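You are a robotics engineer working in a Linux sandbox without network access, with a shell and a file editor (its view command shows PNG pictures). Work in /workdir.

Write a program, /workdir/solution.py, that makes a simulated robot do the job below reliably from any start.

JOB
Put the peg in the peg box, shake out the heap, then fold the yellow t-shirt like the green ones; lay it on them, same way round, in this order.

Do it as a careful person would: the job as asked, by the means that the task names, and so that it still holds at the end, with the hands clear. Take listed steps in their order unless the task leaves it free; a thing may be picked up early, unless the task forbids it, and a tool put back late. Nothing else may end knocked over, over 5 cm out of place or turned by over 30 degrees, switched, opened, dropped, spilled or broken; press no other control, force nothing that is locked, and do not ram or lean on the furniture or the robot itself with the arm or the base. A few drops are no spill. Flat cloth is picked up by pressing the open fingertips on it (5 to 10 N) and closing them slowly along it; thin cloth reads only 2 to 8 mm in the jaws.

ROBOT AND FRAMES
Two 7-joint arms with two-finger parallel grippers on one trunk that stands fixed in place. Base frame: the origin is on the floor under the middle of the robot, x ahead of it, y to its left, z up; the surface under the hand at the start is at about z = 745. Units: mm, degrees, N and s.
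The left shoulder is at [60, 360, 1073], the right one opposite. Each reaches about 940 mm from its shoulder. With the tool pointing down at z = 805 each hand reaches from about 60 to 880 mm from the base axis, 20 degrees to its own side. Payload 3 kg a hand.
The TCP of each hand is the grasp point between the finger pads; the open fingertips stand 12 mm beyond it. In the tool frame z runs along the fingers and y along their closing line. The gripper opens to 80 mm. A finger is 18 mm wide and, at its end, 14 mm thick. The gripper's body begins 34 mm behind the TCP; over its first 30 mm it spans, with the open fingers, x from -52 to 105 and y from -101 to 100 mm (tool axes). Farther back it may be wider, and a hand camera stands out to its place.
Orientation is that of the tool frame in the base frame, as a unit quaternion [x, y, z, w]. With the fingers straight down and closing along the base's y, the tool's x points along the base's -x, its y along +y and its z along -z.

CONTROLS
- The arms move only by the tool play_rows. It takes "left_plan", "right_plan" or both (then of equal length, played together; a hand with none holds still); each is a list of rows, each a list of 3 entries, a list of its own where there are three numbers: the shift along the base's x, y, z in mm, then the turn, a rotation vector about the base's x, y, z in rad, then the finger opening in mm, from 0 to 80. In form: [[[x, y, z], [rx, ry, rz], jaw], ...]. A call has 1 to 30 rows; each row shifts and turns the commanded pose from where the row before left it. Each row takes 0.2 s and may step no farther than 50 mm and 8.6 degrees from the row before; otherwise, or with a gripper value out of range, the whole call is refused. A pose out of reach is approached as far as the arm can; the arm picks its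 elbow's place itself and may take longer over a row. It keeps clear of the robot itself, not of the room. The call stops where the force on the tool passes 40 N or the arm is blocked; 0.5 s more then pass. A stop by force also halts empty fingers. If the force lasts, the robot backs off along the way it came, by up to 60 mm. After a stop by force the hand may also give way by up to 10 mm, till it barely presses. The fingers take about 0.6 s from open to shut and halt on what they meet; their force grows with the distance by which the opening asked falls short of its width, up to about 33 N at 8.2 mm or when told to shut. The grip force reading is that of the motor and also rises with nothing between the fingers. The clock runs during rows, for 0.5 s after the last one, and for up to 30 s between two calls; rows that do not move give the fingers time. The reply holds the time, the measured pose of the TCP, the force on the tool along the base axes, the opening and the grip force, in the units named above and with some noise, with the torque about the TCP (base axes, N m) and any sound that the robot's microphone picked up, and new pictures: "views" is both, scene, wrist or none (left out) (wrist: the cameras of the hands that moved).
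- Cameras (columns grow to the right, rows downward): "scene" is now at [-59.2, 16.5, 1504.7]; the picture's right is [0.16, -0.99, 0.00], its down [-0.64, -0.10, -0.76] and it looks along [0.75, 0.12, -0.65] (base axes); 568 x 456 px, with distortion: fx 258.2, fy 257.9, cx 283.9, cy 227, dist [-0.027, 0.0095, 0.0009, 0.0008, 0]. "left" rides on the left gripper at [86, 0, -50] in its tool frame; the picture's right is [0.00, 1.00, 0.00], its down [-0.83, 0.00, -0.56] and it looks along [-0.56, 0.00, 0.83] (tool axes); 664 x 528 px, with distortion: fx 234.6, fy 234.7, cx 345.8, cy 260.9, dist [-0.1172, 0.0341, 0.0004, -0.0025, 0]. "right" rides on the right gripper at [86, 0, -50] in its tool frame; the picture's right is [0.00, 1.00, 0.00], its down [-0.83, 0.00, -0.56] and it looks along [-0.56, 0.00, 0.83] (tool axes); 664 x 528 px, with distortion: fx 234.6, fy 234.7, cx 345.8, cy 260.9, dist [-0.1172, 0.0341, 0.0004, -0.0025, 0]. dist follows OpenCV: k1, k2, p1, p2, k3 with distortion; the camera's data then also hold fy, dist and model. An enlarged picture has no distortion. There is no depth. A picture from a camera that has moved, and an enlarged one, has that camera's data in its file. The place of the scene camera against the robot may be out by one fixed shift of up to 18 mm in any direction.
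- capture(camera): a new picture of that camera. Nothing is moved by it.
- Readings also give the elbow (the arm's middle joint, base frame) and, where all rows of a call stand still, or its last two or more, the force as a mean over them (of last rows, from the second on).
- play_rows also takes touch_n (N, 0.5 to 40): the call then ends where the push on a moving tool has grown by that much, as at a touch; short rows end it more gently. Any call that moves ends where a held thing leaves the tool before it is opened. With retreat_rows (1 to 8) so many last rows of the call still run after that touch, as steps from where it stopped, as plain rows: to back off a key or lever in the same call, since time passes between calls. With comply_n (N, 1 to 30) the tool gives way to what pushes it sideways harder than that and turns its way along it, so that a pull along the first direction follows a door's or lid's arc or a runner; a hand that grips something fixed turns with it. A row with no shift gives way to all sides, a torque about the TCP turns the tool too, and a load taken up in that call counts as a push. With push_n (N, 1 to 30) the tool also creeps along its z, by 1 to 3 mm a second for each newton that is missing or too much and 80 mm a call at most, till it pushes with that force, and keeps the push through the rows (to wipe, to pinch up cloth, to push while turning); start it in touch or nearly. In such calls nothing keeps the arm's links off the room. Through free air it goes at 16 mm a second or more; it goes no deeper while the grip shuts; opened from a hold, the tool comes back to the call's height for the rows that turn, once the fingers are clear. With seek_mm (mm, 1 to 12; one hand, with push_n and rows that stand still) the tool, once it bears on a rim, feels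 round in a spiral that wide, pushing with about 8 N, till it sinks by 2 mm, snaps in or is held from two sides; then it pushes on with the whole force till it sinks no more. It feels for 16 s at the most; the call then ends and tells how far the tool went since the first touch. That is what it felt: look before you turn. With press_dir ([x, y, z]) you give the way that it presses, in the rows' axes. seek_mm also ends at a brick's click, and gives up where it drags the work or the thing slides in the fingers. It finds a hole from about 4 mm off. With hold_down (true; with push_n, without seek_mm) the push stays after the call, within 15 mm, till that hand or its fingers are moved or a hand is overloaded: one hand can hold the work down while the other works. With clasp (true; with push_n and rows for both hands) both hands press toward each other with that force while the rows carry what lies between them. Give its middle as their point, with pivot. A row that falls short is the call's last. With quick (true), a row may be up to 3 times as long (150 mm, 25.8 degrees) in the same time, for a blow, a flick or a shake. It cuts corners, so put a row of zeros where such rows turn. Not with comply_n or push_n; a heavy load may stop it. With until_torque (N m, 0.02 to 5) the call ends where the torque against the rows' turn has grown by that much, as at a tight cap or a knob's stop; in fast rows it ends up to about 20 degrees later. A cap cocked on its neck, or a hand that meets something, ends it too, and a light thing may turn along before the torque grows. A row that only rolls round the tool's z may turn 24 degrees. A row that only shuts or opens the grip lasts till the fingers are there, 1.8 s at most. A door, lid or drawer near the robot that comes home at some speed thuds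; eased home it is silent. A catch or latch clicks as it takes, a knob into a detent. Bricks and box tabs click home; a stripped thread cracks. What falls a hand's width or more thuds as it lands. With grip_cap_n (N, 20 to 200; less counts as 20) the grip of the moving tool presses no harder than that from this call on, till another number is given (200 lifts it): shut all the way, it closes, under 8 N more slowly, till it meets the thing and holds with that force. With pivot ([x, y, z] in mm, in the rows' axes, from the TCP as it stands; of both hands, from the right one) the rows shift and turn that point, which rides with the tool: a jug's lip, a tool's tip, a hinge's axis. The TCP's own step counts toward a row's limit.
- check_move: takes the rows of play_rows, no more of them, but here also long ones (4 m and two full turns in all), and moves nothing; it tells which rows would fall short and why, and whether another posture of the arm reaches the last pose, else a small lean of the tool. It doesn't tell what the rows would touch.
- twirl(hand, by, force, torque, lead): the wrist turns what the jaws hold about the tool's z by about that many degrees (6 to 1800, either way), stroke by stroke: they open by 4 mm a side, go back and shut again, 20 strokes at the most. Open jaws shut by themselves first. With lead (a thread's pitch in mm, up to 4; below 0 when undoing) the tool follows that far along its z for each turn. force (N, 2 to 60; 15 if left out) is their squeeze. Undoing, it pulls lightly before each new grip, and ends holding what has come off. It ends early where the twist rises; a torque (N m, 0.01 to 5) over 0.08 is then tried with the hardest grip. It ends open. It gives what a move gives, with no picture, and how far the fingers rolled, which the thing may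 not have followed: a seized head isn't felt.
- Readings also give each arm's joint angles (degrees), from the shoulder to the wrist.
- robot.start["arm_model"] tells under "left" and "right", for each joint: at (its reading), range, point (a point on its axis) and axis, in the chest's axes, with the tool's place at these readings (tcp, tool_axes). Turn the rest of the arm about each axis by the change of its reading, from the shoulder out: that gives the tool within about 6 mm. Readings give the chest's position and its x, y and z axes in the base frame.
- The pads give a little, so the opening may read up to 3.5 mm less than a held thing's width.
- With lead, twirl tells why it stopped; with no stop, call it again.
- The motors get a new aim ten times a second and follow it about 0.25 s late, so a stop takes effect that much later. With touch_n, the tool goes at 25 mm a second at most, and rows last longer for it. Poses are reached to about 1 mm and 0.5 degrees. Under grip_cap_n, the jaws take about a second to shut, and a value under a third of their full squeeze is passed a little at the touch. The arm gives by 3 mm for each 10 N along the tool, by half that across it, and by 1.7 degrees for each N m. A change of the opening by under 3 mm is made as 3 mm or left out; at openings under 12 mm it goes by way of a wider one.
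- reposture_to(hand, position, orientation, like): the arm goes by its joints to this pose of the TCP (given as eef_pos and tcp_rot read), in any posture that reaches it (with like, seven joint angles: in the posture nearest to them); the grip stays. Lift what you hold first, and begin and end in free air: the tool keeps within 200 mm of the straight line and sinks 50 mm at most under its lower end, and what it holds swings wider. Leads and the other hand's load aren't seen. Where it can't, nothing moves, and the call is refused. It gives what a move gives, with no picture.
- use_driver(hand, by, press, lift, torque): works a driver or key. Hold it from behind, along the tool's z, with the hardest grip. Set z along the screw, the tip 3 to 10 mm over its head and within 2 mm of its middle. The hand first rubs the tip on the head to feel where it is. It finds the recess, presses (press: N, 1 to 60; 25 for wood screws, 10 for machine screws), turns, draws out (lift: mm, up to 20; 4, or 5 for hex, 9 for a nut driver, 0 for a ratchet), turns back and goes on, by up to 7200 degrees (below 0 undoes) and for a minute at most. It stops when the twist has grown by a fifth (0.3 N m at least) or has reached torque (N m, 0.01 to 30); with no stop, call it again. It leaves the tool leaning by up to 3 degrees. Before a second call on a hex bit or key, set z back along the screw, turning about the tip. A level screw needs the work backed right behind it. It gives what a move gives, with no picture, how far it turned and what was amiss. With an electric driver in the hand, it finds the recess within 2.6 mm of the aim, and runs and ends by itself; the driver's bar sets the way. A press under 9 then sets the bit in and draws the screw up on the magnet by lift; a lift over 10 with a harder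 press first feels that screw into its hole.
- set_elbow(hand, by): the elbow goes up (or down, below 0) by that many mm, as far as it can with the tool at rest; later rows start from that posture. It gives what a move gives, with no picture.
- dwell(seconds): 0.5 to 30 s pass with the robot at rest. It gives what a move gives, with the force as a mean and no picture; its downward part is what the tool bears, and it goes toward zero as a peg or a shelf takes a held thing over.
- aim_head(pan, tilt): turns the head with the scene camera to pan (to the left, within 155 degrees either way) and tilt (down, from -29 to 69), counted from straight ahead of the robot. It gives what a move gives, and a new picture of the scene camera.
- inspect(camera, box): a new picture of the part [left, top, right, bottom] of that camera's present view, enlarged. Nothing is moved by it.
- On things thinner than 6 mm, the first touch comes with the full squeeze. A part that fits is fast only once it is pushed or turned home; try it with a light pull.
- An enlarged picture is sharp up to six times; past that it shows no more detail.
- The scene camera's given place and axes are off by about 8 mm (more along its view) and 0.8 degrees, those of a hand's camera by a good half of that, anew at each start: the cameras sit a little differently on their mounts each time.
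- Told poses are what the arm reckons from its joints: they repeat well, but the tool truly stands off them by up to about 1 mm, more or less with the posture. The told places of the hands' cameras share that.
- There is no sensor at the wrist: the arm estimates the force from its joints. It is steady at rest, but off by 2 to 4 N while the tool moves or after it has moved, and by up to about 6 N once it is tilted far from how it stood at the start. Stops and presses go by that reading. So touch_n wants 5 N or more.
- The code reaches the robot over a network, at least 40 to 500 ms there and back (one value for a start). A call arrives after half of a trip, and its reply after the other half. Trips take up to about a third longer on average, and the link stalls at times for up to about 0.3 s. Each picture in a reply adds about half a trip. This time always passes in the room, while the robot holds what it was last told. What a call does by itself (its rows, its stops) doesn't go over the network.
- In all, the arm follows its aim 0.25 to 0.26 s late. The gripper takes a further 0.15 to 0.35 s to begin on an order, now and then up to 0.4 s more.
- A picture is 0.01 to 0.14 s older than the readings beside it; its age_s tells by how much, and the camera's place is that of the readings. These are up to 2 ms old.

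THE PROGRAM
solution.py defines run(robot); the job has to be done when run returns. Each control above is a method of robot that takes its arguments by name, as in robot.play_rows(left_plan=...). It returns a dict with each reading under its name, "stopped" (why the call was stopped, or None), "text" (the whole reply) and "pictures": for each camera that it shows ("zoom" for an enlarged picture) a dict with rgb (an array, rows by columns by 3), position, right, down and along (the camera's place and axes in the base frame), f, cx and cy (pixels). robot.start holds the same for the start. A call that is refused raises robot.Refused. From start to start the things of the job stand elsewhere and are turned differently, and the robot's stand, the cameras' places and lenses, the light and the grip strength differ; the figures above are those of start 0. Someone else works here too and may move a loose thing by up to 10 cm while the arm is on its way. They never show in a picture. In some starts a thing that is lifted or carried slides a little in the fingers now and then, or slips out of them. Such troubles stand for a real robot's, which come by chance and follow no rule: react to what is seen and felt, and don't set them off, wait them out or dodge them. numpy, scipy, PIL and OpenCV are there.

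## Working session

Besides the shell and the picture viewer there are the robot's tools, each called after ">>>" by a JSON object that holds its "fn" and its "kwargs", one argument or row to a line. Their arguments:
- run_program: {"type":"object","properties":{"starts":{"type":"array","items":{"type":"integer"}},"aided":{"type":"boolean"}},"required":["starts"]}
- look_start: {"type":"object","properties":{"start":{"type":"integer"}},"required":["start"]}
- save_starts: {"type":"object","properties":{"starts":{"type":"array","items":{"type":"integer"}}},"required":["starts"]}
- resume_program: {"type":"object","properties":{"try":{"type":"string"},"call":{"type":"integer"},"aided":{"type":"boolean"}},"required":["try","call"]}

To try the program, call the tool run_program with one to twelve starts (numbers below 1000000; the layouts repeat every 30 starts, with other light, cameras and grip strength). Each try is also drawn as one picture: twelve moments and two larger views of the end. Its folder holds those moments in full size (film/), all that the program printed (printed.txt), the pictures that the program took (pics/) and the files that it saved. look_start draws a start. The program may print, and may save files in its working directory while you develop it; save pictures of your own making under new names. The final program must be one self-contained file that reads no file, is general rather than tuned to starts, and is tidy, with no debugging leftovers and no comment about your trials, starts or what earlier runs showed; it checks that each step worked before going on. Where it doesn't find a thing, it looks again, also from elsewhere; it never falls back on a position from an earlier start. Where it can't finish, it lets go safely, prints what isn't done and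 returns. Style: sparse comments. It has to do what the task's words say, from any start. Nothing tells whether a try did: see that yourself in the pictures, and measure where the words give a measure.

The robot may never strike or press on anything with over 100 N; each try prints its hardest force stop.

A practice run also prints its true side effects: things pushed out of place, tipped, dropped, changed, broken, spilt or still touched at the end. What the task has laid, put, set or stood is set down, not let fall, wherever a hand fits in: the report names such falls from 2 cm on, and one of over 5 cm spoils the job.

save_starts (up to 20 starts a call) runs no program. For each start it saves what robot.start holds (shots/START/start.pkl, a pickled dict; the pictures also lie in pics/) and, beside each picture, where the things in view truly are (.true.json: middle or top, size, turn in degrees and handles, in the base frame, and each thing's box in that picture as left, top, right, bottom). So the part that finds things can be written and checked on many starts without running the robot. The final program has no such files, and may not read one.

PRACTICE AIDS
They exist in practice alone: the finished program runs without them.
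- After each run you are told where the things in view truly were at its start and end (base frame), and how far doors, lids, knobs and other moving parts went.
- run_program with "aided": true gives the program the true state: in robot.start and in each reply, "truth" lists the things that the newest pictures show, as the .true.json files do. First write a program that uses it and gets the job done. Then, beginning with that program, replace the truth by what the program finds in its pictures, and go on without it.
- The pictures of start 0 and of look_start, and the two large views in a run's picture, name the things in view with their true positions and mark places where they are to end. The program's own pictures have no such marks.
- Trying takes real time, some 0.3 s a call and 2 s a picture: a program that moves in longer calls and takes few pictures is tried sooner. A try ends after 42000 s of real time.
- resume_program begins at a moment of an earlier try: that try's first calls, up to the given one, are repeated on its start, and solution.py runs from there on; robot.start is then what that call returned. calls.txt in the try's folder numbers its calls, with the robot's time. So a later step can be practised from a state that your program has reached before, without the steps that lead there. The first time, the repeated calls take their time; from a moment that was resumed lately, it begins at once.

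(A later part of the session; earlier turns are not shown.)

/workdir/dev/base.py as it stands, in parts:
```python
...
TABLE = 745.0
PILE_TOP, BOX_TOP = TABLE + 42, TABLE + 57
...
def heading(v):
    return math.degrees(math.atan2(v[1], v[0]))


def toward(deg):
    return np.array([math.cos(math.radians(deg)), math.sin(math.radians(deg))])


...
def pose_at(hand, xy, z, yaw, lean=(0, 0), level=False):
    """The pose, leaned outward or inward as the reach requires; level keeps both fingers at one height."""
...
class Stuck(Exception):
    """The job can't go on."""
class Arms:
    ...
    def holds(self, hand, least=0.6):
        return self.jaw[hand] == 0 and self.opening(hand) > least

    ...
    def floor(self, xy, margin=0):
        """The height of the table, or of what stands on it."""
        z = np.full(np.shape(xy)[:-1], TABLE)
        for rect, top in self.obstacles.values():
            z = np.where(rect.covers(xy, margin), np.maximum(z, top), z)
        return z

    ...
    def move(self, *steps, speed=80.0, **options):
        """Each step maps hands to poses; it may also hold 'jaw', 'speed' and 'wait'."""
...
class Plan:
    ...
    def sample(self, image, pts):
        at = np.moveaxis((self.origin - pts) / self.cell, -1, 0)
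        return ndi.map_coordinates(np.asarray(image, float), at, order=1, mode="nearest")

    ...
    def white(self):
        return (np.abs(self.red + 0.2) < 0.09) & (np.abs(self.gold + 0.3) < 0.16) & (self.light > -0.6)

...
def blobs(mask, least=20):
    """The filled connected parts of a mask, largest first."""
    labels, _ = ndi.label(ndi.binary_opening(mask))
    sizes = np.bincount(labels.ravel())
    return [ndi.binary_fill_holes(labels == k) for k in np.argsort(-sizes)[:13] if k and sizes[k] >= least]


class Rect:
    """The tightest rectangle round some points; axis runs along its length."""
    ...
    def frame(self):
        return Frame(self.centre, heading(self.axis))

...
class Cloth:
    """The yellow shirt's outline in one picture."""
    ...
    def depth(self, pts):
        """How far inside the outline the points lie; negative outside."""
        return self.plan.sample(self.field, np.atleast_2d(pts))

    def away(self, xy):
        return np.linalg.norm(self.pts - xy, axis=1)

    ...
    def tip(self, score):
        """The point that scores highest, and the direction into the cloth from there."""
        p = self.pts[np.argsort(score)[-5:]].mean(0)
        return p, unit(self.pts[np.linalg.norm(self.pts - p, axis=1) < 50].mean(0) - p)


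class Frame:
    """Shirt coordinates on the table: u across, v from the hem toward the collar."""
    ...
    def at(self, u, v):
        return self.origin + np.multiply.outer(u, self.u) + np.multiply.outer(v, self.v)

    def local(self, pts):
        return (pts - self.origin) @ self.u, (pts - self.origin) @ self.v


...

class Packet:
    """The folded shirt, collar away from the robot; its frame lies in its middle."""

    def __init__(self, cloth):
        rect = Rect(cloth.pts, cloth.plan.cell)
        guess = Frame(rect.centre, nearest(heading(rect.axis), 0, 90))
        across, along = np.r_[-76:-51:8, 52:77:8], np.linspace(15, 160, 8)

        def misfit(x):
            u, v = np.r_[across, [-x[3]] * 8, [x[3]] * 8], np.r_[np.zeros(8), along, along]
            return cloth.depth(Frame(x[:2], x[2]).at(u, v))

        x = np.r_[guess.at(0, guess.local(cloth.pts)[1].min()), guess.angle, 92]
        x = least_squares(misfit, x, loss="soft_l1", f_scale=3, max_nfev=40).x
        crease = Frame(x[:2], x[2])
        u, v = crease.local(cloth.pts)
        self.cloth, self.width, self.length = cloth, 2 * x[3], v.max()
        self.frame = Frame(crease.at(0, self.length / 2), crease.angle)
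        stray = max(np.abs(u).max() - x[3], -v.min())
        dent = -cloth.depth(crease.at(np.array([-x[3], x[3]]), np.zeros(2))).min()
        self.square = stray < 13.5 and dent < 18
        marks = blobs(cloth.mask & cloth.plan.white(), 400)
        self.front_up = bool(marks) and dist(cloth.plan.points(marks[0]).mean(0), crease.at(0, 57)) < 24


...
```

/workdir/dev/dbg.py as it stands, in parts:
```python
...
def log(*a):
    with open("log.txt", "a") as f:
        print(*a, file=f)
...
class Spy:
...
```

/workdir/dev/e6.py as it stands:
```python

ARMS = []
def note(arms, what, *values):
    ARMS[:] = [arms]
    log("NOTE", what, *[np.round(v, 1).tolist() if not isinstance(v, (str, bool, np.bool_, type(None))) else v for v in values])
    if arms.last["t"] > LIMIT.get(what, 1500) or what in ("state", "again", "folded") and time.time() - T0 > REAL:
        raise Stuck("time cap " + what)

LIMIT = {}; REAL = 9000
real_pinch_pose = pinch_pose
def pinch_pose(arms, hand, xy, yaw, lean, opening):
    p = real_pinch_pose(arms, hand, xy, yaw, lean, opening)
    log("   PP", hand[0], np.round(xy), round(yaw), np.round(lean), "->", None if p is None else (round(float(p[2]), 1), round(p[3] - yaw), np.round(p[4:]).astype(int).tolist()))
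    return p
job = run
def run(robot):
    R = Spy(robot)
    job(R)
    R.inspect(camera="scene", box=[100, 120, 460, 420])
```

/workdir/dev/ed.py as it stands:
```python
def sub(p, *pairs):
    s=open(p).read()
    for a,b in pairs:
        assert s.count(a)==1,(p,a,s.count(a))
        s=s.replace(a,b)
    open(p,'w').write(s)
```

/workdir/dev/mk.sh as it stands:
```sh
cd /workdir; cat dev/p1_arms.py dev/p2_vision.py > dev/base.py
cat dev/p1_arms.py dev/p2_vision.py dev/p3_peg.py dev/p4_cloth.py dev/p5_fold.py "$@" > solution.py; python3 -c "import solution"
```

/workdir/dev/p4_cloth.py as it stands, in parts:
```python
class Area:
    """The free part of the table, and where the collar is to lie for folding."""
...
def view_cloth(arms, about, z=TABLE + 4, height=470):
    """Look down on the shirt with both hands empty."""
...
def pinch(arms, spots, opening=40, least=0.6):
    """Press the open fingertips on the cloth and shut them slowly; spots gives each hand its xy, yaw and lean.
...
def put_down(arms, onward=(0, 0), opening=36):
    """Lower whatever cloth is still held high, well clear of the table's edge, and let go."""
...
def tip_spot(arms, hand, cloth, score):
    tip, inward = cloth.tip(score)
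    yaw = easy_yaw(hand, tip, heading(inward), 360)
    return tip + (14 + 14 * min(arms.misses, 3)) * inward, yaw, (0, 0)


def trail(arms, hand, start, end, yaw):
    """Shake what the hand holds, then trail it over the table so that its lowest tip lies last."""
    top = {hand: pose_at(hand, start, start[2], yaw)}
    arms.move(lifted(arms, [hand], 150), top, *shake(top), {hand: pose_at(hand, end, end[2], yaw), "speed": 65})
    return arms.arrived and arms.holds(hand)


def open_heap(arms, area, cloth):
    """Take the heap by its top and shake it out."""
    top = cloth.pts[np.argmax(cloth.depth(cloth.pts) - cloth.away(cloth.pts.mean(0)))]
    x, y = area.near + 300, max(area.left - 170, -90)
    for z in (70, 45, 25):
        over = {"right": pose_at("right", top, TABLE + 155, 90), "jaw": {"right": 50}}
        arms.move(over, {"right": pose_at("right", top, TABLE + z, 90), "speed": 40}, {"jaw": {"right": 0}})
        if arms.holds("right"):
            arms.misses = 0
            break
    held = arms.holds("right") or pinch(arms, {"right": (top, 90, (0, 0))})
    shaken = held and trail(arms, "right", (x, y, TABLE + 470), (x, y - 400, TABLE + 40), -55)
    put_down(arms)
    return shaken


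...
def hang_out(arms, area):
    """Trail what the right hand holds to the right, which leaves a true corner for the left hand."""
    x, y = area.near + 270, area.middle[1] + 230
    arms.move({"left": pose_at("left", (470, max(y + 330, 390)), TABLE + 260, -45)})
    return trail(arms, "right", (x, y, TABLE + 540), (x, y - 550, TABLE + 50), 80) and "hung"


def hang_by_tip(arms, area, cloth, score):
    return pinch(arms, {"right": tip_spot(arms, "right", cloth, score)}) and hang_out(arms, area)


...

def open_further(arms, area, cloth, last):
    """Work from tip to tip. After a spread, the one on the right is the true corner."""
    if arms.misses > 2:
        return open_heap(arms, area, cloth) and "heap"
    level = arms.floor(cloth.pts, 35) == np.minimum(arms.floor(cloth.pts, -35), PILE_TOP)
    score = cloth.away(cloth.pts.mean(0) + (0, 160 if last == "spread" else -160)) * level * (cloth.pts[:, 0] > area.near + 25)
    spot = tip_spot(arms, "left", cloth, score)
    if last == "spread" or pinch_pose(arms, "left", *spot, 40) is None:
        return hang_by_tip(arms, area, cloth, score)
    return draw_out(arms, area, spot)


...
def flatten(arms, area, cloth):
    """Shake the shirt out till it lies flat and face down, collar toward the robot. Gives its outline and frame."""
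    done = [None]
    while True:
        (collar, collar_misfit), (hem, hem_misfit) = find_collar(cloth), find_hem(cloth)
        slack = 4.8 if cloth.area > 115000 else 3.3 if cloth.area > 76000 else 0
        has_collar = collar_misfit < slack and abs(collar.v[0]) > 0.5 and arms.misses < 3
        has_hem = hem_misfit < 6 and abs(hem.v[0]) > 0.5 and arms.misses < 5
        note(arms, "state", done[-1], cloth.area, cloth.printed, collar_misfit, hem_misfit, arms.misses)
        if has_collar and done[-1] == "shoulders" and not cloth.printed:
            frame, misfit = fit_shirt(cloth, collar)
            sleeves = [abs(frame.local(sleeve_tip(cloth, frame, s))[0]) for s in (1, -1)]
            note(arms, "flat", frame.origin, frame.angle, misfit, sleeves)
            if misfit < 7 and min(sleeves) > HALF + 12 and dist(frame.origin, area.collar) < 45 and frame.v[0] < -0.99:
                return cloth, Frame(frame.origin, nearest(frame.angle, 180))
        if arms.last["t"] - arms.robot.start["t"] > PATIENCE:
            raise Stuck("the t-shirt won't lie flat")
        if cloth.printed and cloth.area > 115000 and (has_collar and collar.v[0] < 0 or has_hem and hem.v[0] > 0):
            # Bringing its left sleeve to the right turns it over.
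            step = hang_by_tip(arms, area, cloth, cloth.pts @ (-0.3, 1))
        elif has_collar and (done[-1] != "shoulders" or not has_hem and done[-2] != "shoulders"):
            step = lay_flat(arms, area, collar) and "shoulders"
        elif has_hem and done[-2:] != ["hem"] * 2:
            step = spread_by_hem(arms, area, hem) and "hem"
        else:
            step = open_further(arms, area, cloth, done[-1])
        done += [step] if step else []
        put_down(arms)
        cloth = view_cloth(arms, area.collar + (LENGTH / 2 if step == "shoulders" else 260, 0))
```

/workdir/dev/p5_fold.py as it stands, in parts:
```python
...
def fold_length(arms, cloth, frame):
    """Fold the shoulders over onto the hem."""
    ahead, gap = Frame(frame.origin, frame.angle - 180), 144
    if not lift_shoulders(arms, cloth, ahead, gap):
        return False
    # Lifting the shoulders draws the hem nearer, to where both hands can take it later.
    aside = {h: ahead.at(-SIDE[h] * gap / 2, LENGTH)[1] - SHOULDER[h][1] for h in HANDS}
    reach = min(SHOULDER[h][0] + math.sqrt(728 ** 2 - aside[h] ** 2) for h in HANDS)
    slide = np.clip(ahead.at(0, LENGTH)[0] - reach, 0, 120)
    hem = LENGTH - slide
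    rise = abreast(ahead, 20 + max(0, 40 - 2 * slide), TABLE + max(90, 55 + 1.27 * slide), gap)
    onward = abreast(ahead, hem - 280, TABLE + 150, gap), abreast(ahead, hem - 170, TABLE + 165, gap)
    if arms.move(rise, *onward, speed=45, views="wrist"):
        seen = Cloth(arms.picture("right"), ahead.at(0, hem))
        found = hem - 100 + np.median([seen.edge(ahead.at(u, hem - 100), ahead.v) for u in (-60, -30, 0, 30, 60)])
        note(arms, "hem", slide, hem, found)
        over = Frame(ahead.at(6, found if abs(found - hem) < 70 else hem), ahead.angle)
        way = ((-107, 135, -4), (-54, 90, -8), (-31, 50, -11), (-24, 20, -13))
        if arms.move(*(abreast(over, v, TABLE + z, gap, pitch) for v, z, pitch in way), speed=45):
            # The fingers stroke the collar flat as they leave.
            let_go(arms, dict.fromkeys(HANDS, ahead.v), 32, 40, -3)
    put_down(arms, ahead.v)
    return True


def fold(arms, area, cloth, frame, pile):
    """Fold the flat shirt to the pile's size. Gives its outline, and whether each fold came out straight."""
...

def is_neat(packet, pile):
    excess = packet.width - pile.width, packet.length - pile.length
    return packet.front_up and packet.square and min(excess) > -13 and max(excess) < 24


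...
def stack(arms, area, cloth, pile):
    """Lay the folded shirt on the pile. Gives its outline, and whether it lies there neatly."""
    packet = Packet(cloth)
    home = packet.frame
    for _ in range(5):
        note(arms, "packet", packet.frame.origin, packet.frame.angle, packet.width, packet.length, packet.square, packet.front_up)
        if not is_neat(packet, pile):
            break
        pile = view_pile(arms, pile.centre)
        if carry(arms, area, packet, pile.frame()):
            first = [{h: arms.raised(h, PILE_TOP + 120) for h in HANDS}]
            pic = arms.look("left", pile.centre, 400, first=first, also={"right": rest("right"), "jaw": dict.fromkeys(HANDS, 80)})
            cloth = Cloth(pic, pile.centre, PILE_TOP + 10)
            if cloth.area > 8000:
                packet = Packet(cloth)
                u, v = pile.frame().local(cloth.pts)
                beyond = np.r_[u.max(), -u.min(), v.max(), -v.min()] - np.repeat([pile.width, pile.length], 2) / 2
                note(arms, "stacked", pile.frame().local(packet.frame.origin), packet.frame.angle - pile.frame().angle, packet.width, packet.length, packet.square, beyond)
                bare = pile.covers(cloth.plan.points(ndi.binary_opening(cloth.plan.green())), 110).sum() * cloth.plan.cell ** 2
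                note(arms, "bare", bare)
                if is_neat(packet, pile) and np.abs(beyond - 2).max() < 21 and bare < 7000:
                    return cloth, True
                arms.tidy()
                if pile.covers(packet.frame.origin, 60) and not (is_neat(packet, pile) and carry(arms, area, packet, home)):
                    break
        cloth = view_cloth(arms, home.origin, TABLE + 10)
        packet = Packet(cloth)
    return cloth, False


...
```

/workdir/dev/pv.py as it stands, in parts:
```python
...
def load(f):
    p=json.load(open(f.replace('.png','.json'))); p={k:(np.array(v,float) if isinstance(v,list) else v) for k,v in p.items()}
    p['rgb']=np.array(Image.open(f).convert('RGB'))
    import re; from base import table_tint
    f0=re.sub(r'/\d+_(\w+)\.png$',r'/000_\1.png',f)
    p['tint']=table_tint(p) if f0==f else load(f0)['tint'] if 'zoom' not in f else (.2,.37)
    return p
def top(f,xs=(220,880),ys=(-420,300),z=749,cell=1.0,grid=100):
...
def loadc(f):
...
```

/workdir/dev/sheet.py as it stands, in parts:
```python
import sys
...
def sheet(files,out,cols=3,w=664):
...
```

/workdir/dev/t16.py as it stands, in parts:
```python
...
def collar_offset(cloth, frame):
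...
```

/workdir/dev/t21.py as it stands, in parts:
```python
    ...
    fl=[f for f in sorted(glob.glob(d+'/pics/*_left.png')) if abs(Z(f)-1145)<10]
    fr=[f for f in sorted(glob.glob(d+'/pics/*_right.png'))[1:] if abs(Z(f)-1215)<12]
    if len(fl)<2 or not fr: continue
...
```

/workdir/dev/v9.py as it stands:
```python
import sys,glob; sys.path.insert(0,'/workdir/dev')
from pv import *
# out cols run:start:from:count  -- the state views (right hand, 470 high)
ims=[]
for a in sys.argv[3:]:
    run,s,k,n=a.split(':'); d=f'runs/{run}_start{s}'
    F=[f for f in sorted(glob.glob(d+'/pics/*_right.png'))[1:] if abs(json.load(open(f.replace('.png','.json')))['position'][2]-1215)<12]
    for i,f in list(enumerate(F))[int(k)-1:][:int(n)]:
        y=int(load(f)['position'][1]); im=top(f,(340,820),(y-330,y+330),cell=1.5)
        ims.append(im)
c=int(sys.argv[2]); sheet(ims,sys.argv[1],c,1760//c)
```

```bash
cd /workdir; cp -r dev/p2_vision.py dev/p2_c.bak; cp dev/p4_cloth.py dev/p4_c.bak; cp dev/p5_fold.py dev/p5_c.bak; PYTHONPATH=dev python3 - <<'E'
from ed import sub
sub('dev/p2_vision.py',
('''class Packet:
''','''def collar_offset(cloth, frame, top):
    """How far to the side the curved seam round the collar lies."""
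    shade = np.log(cloth.plan.rgb[..., :2].sum(-1) + 12.0)
    lines = np.clip(ndi.gaussian_laplace(shade, 1), -0.02, 0.02)
    u = np.linspace(-50, 50, 31)
    aside, below = np.mgrid[-50:51:2, 35:96:2].reshape(2, -1, 1)
    arcs = frame.at(aside + u, top - below + u ** 2 / 80)
    return aside[cloth.plan.sample(lines, arcs).mean(1).argmax(), 0]


class Packet:
'''),
('''        marks = blobs(cloth.mask & cloth.plan.white(), 400)
        self.front_up''','''        self.collar = collar_offset(cloth, crease, self.length)
        marks = blobs(cloth.mask & cloth.plan.white(), 400)
        self.front_up'''))
sub('dev/p5_fold.py',
('''def is_neat(packet, pile):
    excess = packet.width - pile.width, packet.length - pile.length
    return packet.front_up and packet.square and min(excess) > -13 and max(excess) < 24
''','''def is_neat(packet, pile, aside=23):
    excess = packet.width - pile.width, packet.length - pile.length
    return packet.front_up and packet.square and abs(packet.collar) < aside and min(excess) > -13 and max(excess) < 24
'''),
('''packet.square, packet.front_up)
        if not is_neat(packet, pile):
''','''packet.square, packet.front_up, packet.collar)
        # Carrying may shift the collar farther.
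        if not is_neat(packet, pile, aside=17):
'''),
('packet.length, packet.square, beyond)','packet.length, packet.square, packet.collar, beyond)'),
('ahead.at(6, found','ahead.at(4, found'))
sub('dev/p4_cloth.py',
('''def open_further(arms, area, cloth, last):
''','''def open_further(arms, area, cloth, done):
'''),
('''    level = arms.floor(cloth.pts, 35) == np.minimum(arms.floor(cloth.pts, -35), PILE_TOP)
    score = cloth.away(cloth.pts.mean(0) + (0, 160 if last == "spread" else -160)) * level * (cloth.pts[:, 0] > area.near + 25)
    spot = tip_spot(arms, "left", cloth, score)
    if last == "spread" or pinch_pose''','''    free = arms.floor(cloth.pts, 35) == np.minimum(arms.floor(cloth.pts, -35), PILE_TOP)
    free &= cloth.pts[:, 0] > area.near + 25
    middle = cloth.pts.mean(0)
    if done[-3:] == ["hung"] * 3:
        # Where hanging it end over end doesn't open it, the missing corner lies at its side.
        across = np.linalg.eigh(np.cov(cloth.pts.T))[1][:, 0]
        return hang_by_tip(arms, area, cloth, np.abs((cloth.pts - middle) @ across) * free) and "side"
    score = cloth.away(middle + (0, 160 if done[-1] == "spread" else -160)) * free
    spot = tip_spot(arms, "left", cloth, score)
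    if done[-1] == "spread" or pinch_pose'''),
('open_further(arms, area, cloth, done[-1])','open_further(arms, area, cloth, done)'))
E
cat > dev/e9.py <<'E'


class Blk(Rect):
    def __init__(s, c, l, w, ang):
        u, v = np.mgrid[-w/2:w/2:2, -l/2:l/2:2].reshape(2, -1)
        Rect.__init__(s, Frame(c, ang).at(u, v), 2)
        s.axis = toward(ang)
def run(robot):
    R = Spy(robot)
    arms = Arms(R)
    arms.tint = {'left': (0.266, 0.461), 'right': (0.221, 0.461), 'scene': (0.229, 0.45)}
    box, pile = Blk((746, 270), 118, 98, 90), Blk((494, 336), 218, 181, -3)
    arms.obstacles = {"box": (box, BOX_TOP), "pile": (pile, PILE_TOP)}
    area = Area(328, -512, box, pile)
    global open_further
    real = open_further
    first = [1]
    def open_further(arms, area, cloth, done):
        if first:
            first.pop(); done = ["hung"] * 3
        return real(arms, area, cloth, done)
    put_down(arms)
    cloth = view_cloth(arms, area.collar + (260, 0))
    flatten(arms, area, cloth)
E
sh dev/mk.sh dev/dbg.py dev/e9.py; python3 - <<'E'
import sys; sys.path.insert(0,'/workdir/dev')
from pv import *
from base import *
for n in (130,144,158,171,186,200,254,267):
    c=Cloth(loadc(f'runs/036_start506/pics/{n}_right.png'),(600,-100)); m=c.pts.mean(0)
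    a=np.linalg.eigh(np.cov(c.pts.T))[1][:,0]; s=(c.pts-m)@a
    print(n,np.round(c.tip(np.abs(s))[0]),round(s.max()),round(s.min()))
import pickle
print([int(Packet(Cloth(p,p['position'][:2],z)).collar) for n,p,z in pickle.load(open('out/packets.pkl','rb'))][-24:])
E
```

```text
130 [ 692. -220.] 81 -93
144 [ 681. -124.] 88 -104
158 [ 682. -205.] 83 -91
171 [ 689. -218.] 79 -95
186 [ 688. -196.] 77 -97
200 [ 677. -187.] 80 -103
254 [ 712. -280.] 87 -101
267 [ 707. -201.] 94 -105
[6, -4, 0, -6, 10, 8, 4, 6, 8, 10, 4, 0, 4, -2, 2, -2, 0, -6, -2, -8, 18, 18, 8, 6]
```

```bash
cd /workdir; python3 - <<'E'
import sys; sys.path.insert(0,'/workdir/dev')
from pv import *
from base import *
for n in (130,144,158,171,186,200,254,267):
    c=Cloth(loadc(f'runs/036_start506/pics/{n}_right.png'),(600,-100)); m=c.pts.mean(0)
    end=c.tip(-c.pts[:,1])[0]; u,v=Frame(m,heading(end-m)).local(c.pts)
    print(n,[np.round(c.tip(np.abs(u)+k*v)[0]).tolist() for k in (0,.15,.25,.33)],round(u.max()),round(u.min()))
E
```

```text
130 [[692.0, -226.0], [690.0, -240.0], [669.0, -342.0], [646.0, -421.0]] 90 -92
144 [[479.0, -70.0], [683.0, -315.0], [672.0, -374.0], [670.0, -383.0]] 115 -95
158 [[480.0, -70.0], [690.0, -318.0], [688.0, -325.0], [685.0, -338.0]] 111 -94
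171 [[474.0, -70.0], [717.0, -343.0], [717.0, -343.0], [717.0, -343.0]] 125 -122
186 [[490.0, -60.0], [692.0, -294.0], [691.0, -300.0], [690.0, -304.0]] 109 -96
200 [[461.0, -80.0], [706.0, -344.0], [706.0, -346.0], [706.0, -346.0]] 128 -118
254 [[726.0, -338.0], [726.0, -338.0], [726.0, -340.0], [725.0, -342.0]] 113 -127
267 [[495.0, -111.0], [706.0, -384.0], [706.0, -386.0], [705.0, -387.0]] 116 -104
```

```bash
cd /workdir; PYTHONPATH=dev python3 - <<'E'
from ed import sub
sub('dev/p4_cloth.py',
('''        across = np.linalg.eigh(np.cov(cloth.pts.T))[1][:, 0]
        return hang_by_tip(arms, area, cloth, np.abs((cloth.pts - middle) @ across) * free) and "side"
''','''        u, v = Frame(middle, heading(cloth.tip(-cloth.pts[:, 1])[0] - middle)).local(cloth.pts)
        return hang_by_tip(arms, area, cloth, (np.abs(u) + 0.2 * v) * free) and "side"
'''))
E
sh dev/mk.sh dev/dbg.py dev/e9.py
```

```text
(no output)
```

>>> {"fn": "resume_program", "kwargs": {
  "try": "036_start506",
  "call": 110
}}

```text
start 506: the program crashed; ended at 385 s after 1 calls; force stops 0; side effects: none; picture: runs/037_start506/film.png
truly, at the start (base frame, mm): peg middle [703.0, 455.0, 759.0], turned 129.0 degrees; peg pot top [753.0, 268.0, 759.0], turned -89.0 degrees; yellow t-shirt middle [814.0, -335.0, 777.0], its own corners (two of the hem, then the upper outer ends) [[736.0, -349.0, 746.0], [807.0, -332.0, 746.0], [874.0, -428.0, 746.0], [751.0, -265.0, 746.0]], the middle of its top edge [900.0, -348.0, 750.0], 20% lying open; folded green t-shirt middle [497.0, 334.0, 776.0], turned -94.0 degrees; folded green t-shirt middle [507.0, 333.0, 755.0], turned -96.0 degrees; peg box middle [753.0, 268.0, 777.0], turned -89.0 degrees; small board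 middle [752.0, 316.0, 750.0], turned -89.0 degrees
truly, at the end (base frame, mm): peg middle [749.0, 270.0, 767.0], turned 136.0 degrees; peg pot top [752.0, 268.0, 759.0], turned -89.0 degrees; yellow t-shirt middle [599.0, -201.0, 760.0], its own corners (two of the hem, then the upper outer ends) [[639.0, -300.0, 750.0], [651.0, -416.0, 748.0], [631.0, -104.0, 770.0], [543.0, -28.0, 767.0]], the middle of its top edge [614.0, -106.0, 747.0], 42% lying open; folded green t-shirt middle [497.0, 334.0, 776.0], turned -94.0 degrees; folded green t-shirt middle [507.0, 333.0, 755.0], turned -96.0 degrees; peg box middle [752.0, 268.0, 777.0], turned -89.0 degrees; small board middle [752.0, 316.0, 750.0], turned -89.0 degrees
Traceback (most recent call last):
  File "solution.py", line 1163, in run
    flatten(arms, area, cloth)
    ~~~~~~~^^^^^^^^^^^^^^^^^^^
  File "solution.py", line 866, in flatten
    note(arms, "state", done[-1], cloth.area, cloth.printed, collar_misfit, hem_misfit, arms.misses)
    ^^^^
NameError: name 'note' is not defined. Did you mean: 'None'?
```

```bash
cd /workdir; sh dev/mk.sh dev/dbg.py dev/e6.py dev/e9.py
```

```text
(no output)
```

>>> {"fn": "resume_program", "kwargs": {
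  "try": "036_start506",
  "call": 110
}}

```text
start 506: the program ran to its end; ended at 1175 s after 207 calls; force stops 0; side effects: none; picture: runs/038_start506/film.png
truly, at the start (base frame, mm): peg middle [703.0, 455.0, 759.0], turned 129.0 degrees; peg pot top [753.0, 268.0, 759.0], turned -89.0 degrees; yellow t-shirt middle [814.0, -335.0, 777.0], its own corners (two of the hem, then the upper outer ends) [[736.0, -349.0, 746.0], [807.0, -332.0, 746.0], [874.0, -428.0, 746.0], [751.0, -265.0, 746.0]], the middle of its top edge [900.0, -348.0, 750.0], 20% lying open; folded green t-shirt middle [497.0, 334.0, 776.0], turned -94.0 degrees; folded green t-shirt middle [507.0, 333.0, 755.0], turned -96.0 degrees; peg box middle [753.0, 268.0, 777.0], turned -89.0 degrees; small board middle [752.0, 316.0, 750.0], turned -89.0 degrees
truly, at the end (base frame, mm): peg middle [749.0, 270.0, 767.0], turned 136.0 degrees; peg pot top [752.0, 268.0, 759.0], turned -89.0 degrees; yellow t-shirt middle [549.0, -58.0, 749.0], its own corners (two of the hem, then the upper outer ends) [[778.0, 98.0, 750.0], [769.0, -207.0, 753.0], [409.0, -211.0, 759.0], [446.0, 177.0, 751.0]], the middle of its top edge [358.0, -57.0, 747.0], 92% lying open; folded green t-shirt middle [497.0, 334.0, 776.0], turned -94.0 degrees; folded green t-shirt middle [507.0, 333.0, 755.0], turned -96.0 degrees; peg box middle [752.0, 268.0, 777.0], turned -89.0 degrees; small board middle [752.0, 316.0, 750.0], turned -89.0 degrees
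```

```bash
cd /workdir; grep NOTE runs/038_start506/log.txt; tail -1 runs/038_start506/log.txt | cut -c1-80; python3 dev/v9.py out/b.png 6 038:506:1:12
```

```text
NOTE state None 61020.0 False 4.7 16.6 0
NOTE state side 50880.0 False 8.3 12.8 0
NOTE span right 410.9
NOTE state hung 58556.0 False 6.5 15.9 0
NOTE span right 413.1
NOTE state hung 50480.0 False 5.1 14.6 0
NOTE span right 425.0
NOTE state hung 55628.0 False 3.9 15.8 0
NOTE state side 45876.0 False 5.0 14.7 0
NOTE span right 383.9
NOTE state hung 59900.0 False 3.6 15.6 0
NOTE span right 383.7
NOTE state hung 60904.0 False 5.7 18.7 0
NOTE span right 415.9
NOTE state hung 65728.0 False 5.1 19.3 0
NOTE state side 49852.0 False 7.1 13.7 0
NOTE span right 393.5
NOTE state hung 58064.0 False 6.1 14.8 0
NOTE span right 417.7
NOTE state hung 58172.0 False 5.7 14.7 0
NOTE span right 425.4
NOTE state hung 76608.0 False 4.3 20.0 0
NOTE state side 49460.0 False 5.8 12.0 0
NOTE span right 407.6
NOTE state hung 50156.0 False 6.7 13.3 0
NOTE span right 481.3
NOTE state spread 93160.0 False 1.2 17.1 0
NOTE state shoulders 144516.0 True 0.9 1.3 0
NOTE state hung 54620.0 False 1.4 15.0 0
NOTE span right 457.5
NOTE state spread 115656.0 True 8.0 2.5 0
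NOTE state hem 143696.0 False 3.6 2.7 0
NOTE state shoulders 138276.0 False 7.1 2.4 0
NOTE state hem 138916.0 False 1.1 1.3 0
NOTE state shoulders 140884.0 False 1.1 2.0 0
NOTE flat [350.3, -64.9] -180.3 1.7 [240.7, 199.1]
NOTE flat [350.3, -64.9] -180.3 1.7 [240.7, 199.1]Traceback (most recent call last):
  File "/workdir/dev/v9.py", line 9, in <module>
    y=int(load(f)['position'][1]); im=top(f,(340,820),(y-330,y+330),cell=1.5)
          ~~~~^^^
  File "/workdir/dev/pv.py", line 11, in load
    p['tint']=table_tint(p) if f0==f else load(f0)['tint'] if 'zoom' not in f else (.2,.37)
                                          ~~~~^^^^
  File "/workdir/dev/pv.py", line 7, in load
    p=json.load(open(f.replace('.png','.json'))); p={k:(np.array(v,float) if isinstance(v,list) else v) for k,v in p.items()}
                ~~~~^^^^^^^^^^^^^^^^^^^^^^^^^^^
FileNotFoundError: [Errno 2] No such file or directory: 'runs/038_start506/pics/000_right.json'
```

```bash
cd /workdir; cp dev/final_c.py solution.py; cat > dev/t25.py <<'E'
import sys,glob,json; sys.path.insert(0,'/workdir/dev')
from pv import *
def ld(f):
    p=json.load(open(f.replace('.png','.json'))); p={k:(np.array(v,float) if isinstance(v,list) else v) for k,v in p.items()}
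    p['rgb']=np.array(Image.open(f).convert('RGB')); return p
d=sys.argv[1]; ims=[]
for f in sorted(glob.glob(d+'/pics/*_right.png')):
    p=ld(f); z=p['position'][2]
    if abs(z-1215)<12: ims.append((f[-13:-10],top(p,(400,800),(-560,100),cell=1.5)[1]))
    elif abs(z-1126)<12: ims.append((f[-13:-10]+' held',top(p,(330,730),(-330,330),cell=1.5)[1]))
sheet(ims[int(sys.argv[2]):int(sys.argv[3])],'out/b.png',4,440)
E
python3 dev/t25.py runs/038_start506 0 24; grep -n "pinch\]" runs/038_start506/log.txt | grep -o "\[[a-z_/]*\]\|o=[0-9.]*" | paste -sd' ' | sed 's/\[flatten\/open_further\//\n/g' | grep -v "o=[34][09]" | head -40 | cut -c1-40 | paste -sd';'
```

```text
(no output)
```

View /workdir/out/b.png

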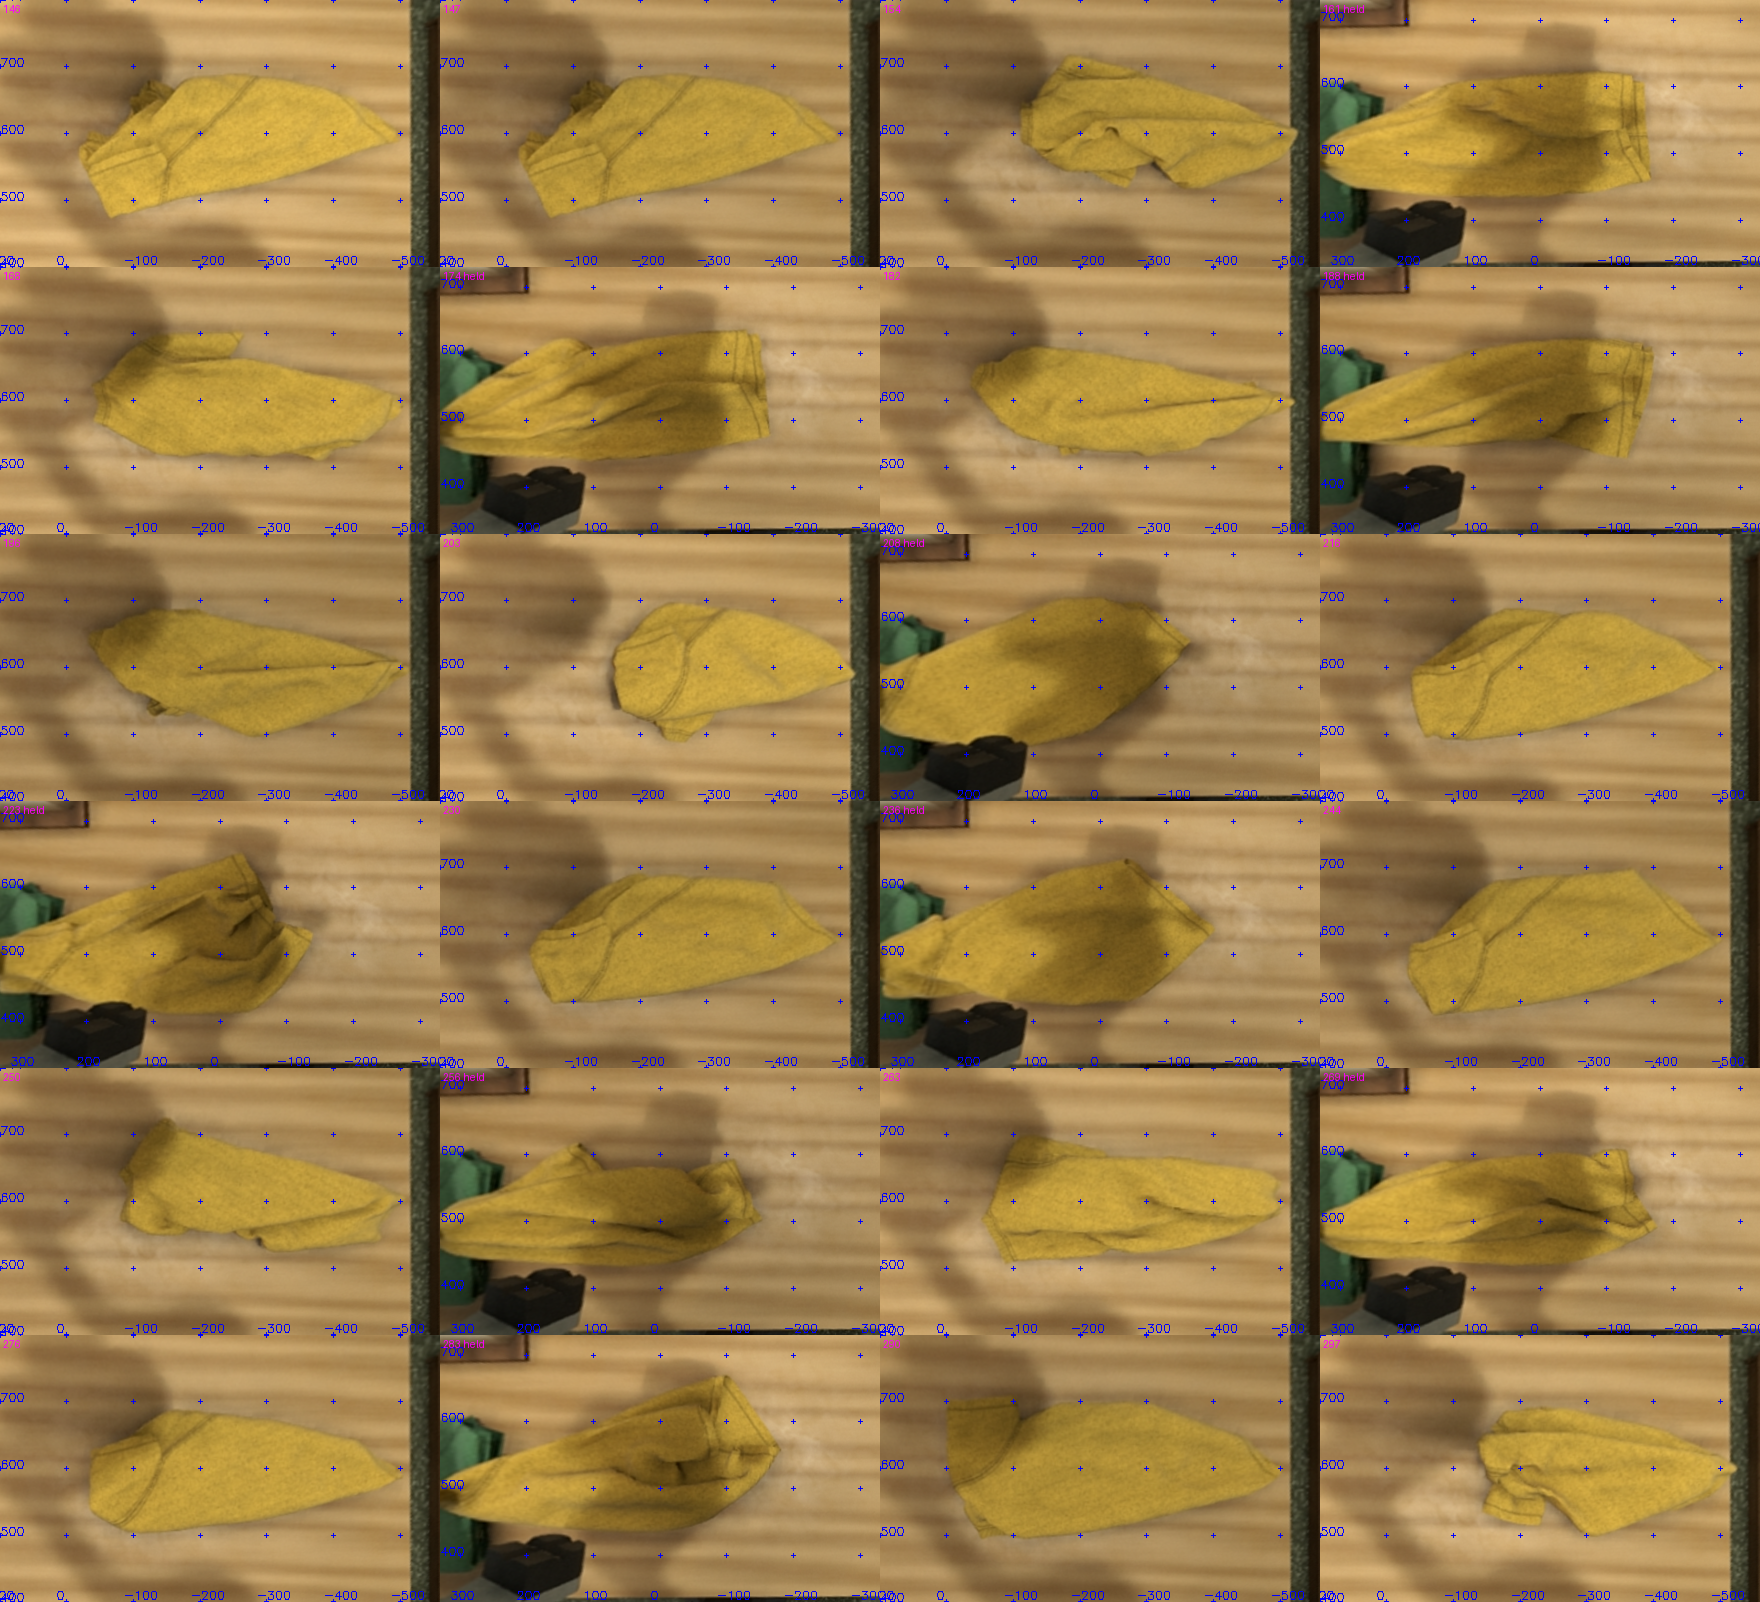

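```bash
cd /workdir; cp dev/p4_c.bak dev/p4_cloth.py; PYTHONPATH=dev python3 - <<'E'
from ed import sub
sub('dev/p4_cloth.py',
('''def open_further(arms, area, cloth, last):
    """Work from tip to tip. After a spread, the one on the right is the true corner."""
    if arms.misses > 2:
''','''def open_further(arms, area, cloth, done):
    """Work from tip to tip. After a spread, the one on the right is the true corner."""
    last = done[-1]
    # A doubled shirt stays so while it is taken by its edges.
    if arms.misses > 2 or done[-3:] == ["hung"] * 3:
'''),
('open_further(arms, area, cloth, done[-1])','open_further(arms, area, cloth, done)'))
sub('dev/e9.py',('''    flatten(arms, area, cloth)
''','''    def note2(arms, what, *v):
        real_note(arms, what, *v)
        if what == "state" and (v[1] > 90000 or arms.last["t"] > 640): raise Stuck("enough")
    global note
    real_note, note = note, note2
    try:
        flatten(arms, area, cloth)
    except Stuck:
        pass
'''))
E
sh dev/mk.sh dev/dbg.py dev/e6.py dev/e9.py
```

```text
(no output)
```

>>> {"fn": "resume_program", "kwargs": {
  "try": "036_start506",
  "call": 110
}}

```text
start 506: the program ran to its end; ended at 656 s after 72 calls; force stops 0; side effects: none; picture: runs/039_start506/film.png
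truly, at the start (base frame, mm): peg middle [703.0, 455.0, 759.0], turned 129.0 degrees; peg pot top [753.0, 268.0, 759.0], turned -89.0 degrees; yellow t-shirt middle [814.0, -335.0, 777.0], its own corners (two of the hem, then the upper outer ends) [[736.0, -349.0, 746.0], [807.0, -332.0, 746.0], [874.0, -428.0, 746.0], [751.0, -265.0, 746.0]], the middle of its top edge [900.0, -348.0, 750.0], 20% lying open; folded green t-shirt middle [497.0, 334.0, 776.0], turned -94.0 degrees; folded green t-shirt middle [507.0, 333.0, 755.0], turned -96.0 degrees; peg box middle [753.0, 268.0, 777.0], turned -89.0 degrees; small board middle [752.0, 316.0, 750.0], turned -89.0 degrees
truly, at the end (base frame, mm): peg middle [749.0, 270.0, 767.0], turned 136.0 degrees; peg pot top [752.0, 268.0, 759.0], turned -89.0 degrees; yellow t-shirt middle [670.0, -56.0, 759.0], its own corners (two of the hem, then the upper outer ends) [[664.0, -246.0, 747.0], [624.0, -229.0, 747.0], [567.0, 9.0, 746.0], [566.0, 10.0, 763.0]], the middle of its top edge [719.0, 62.0, 761.0], 42% lying open; folded green t-shirt middle [497.0, 334.0, 776.0], turned -94.0 degrees; folded green t-shirt middle [507.0, 333.0, 755.0], turned -96.0 degrees; peg box middle [752.0, 268.0, 777.0], turned -89.0 degrees; small board middle [752.0, 316.0, 750.0], turned -89.0 degrees
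```

```bash
cd /workdir; cp dev/final_c.py solution.py; grep NOTE runs/039_start506/log.txt; grep "open_heap" runs/039_start506/log.txt | cut -c1-190; python3 dev/t25.py runs/039_start506 1 13
```

```text
NOTE state None 61020.0 False 4.7 16.6 0
NOTE state heap 36568.0 False 12.8 29.6 0
NOTE span right 428.1
NOTE state hung 65500.0 False 4.2 19.1 0
NOTE span right 428.3
NOTE state hung 63532.0 False 4.9 17.4 0
NOTE span right 433.0
NOTE state hung 64328.0 False 6.3 15.7 0
NOTE state heap 43776.0 False 8.2 18.7 0
NOTE span right 417.0
NOTE state hung 54956.0 False 5.7 13.2 0
NOTE span right 437.9
NOTE state spread 60352.0 False 6.5 14.7 0
#2 +7 t=389.4 [flatten/open_further/open_further/open_heap]  quick=True rows=11 | r [ 596. -233.] 814.9 o=0.0 F=[ 0.  1. -1.] q=[-18, 30, 30, 125, -28, 31, -57]
#3 +16 t=392.3 [flatten/open_further/open_further/open_heap]   rows=6 | r [ 596. -232.] 789.7 o=0.0 F=[ 1. -0.  0.] q=[-16, 33, 27, 124, -31, 29, -54]
#4 +50 t=396.7 [flatten/open_further/open_further/open_heap]  quick=True rows=7 | r [ 595. -231.] 770.5 o=6.5 F=[ 0.  0. -1.] q=[-15, 36, 26, 123, -34, 27, -53]
#5 +121 t=402.5 [open_further/open_further/open_heap/trail]  quick=True rows=25 | r [ 628. -362.] 785.3 o=6.2 F=[-1.  0.  2.] q=[-17, 32, 15, 121, -17, 27, 66]
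#6 +146 t=404.4 [open_further/open_heap/put_down/let_go]   rows=4 | r [ 628. -363.] 861.8 o=36.0 F=[ 1. -0.  0.] q=[-19, 22, 18, 123, -11, 35, 62]
#46 +1570 t=547.9 [flatten/open_further/open_further/open_heap]  quick=True rows=11 | r [ 605. -262.] 815.7 o=0.0 F=[ 1.  1. -1.] q=[-11, 27, 20, 125, -19, 29, -66]
#47 +1613 t=555.0 [flatten/open_further/open_further/open_heap]   rows=6 | r [ 604. -262.] 789.7 o=2.5 F=[-0. -0. -0.] q=[-10, 31, 18, 124, -21, 26, -64]
#48 +1649 t=560.7 [open_further/open_further/open_heap/trail]  quick=True rows=25 | r [ 628. -363.] 785.2 o=2.2 F=[-1.  0.  0.] q=[-10, 31, 9, 121, -9, 26, 61]
#49 +1660 t=562.6 [open_further/open_heap/put_down/let_go]   rows=4 | r [ 628. -362.] 862.0 o=36.3 F=[-0.  1.  0.] q=[-11, 21, 10, 123, -6, 35, 59]
```

View /workdir/out/b.png

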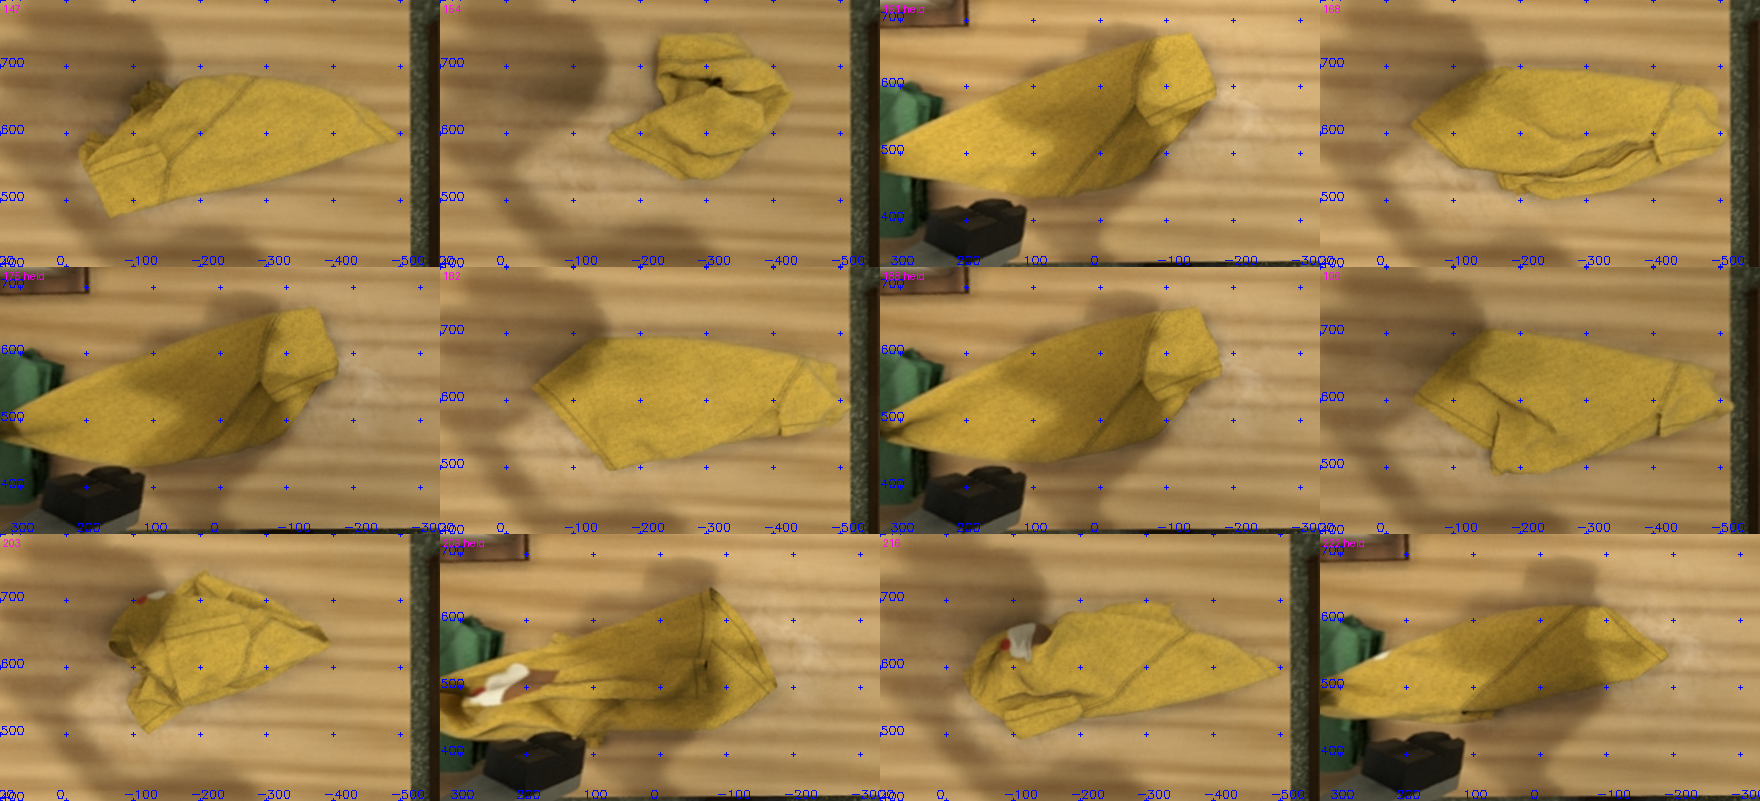

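```bash
cd /workdir; cp dev/p4_c.bak dev/p4_cloth.py; PYTHONPATH=dev python3 - <<'E'
from ed import sub
sub('dev/p4_cloth.py',
('''def open_heap(arms, area, cloth):
    """Take the heap by its top and shake it out."""
    top = cloth.pts[np.argmax(cloth.depth(cloth.pts) - cloth.away(cloth.pts.mean(0)))]
    x, y = area.near + 300, max(area.left - 170, -90)
    for z in (70, 45, 25):
        over = {"right": pose_at("right", top, TABLE + 155, 90), "jaw": {"right": 50}}
        arms.move(over, {"right": pose_at("right", top, TABLE + z, 90), "speed": 40}, {"jaw": {"right": 0}})
        if arms.holds("right"):
            arms.misses = 0
            break
    held = arms.holds("right") or pinch(arms, {"right": (top, 90, (0, 0))})
    shaken = held and trail(''','''def take_top(arms, xy, heights, opening):
    """Shut the right hand lower and lower till it has the uppermost fold."""
    for z in heights:
        over = {"right": pose_at("right", xy, TABLE + 155, 90), "jaw": {"right": opening}}
        arms.move(over, {"right": pose_at("right", xy, TABLE + z, 90), "speed": 40}, {"jaw": {"right": 0}})
        if arms.holds("right"):
            arms.misses = 0
            return True
    return pinch(arms, {"right": (xy, 90, (0, 0))})


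def open_heap(arms, area, cloth):
    """Take the heap by its top and shake it out."""
    top = cloth.pts[np.argmax(cloth.depth(cloth.pts) - cloth.away(cloth.pts.mean(0)))]
    x, y = area.near + 300, max(area.left - 170, -90)
    shaken = take_top(arms, top, (70, 45, 25), 50) and trail('''),
('''def open_further(arms, area, cloth, last):
    """Work from tip to tip. After a spread, the one on the right is the true corner."""
''','''def open_further(arms, area, cloth, done):
    """Work from tip to tip. After a spread, the one on the right is the true corner."""
    last = done[-1]
'''),
('''    spot = tip_spot(arms, "left", cloth, score)
''','''    if done[-3:] == ["hung"] * 3:
        # A doubled shirt stays so while both halves are taken together.
        tip, inward = cloth.tip(score)
        return take_top(arms, tip + 50 * inward, range(55, 18, -6), 30) and hang_out(arms, area) and "peeled"
    spot = tip_spot(arms, "left", cloth, score)
'''),
('open_further(arms, area, cloth, done[-1])','open_further(arms, area, cloth, done)'))
E
sh dev/mk.sh dev/dbg.py dev/e6.py dev/e9.py
```

```text
(no output)
```

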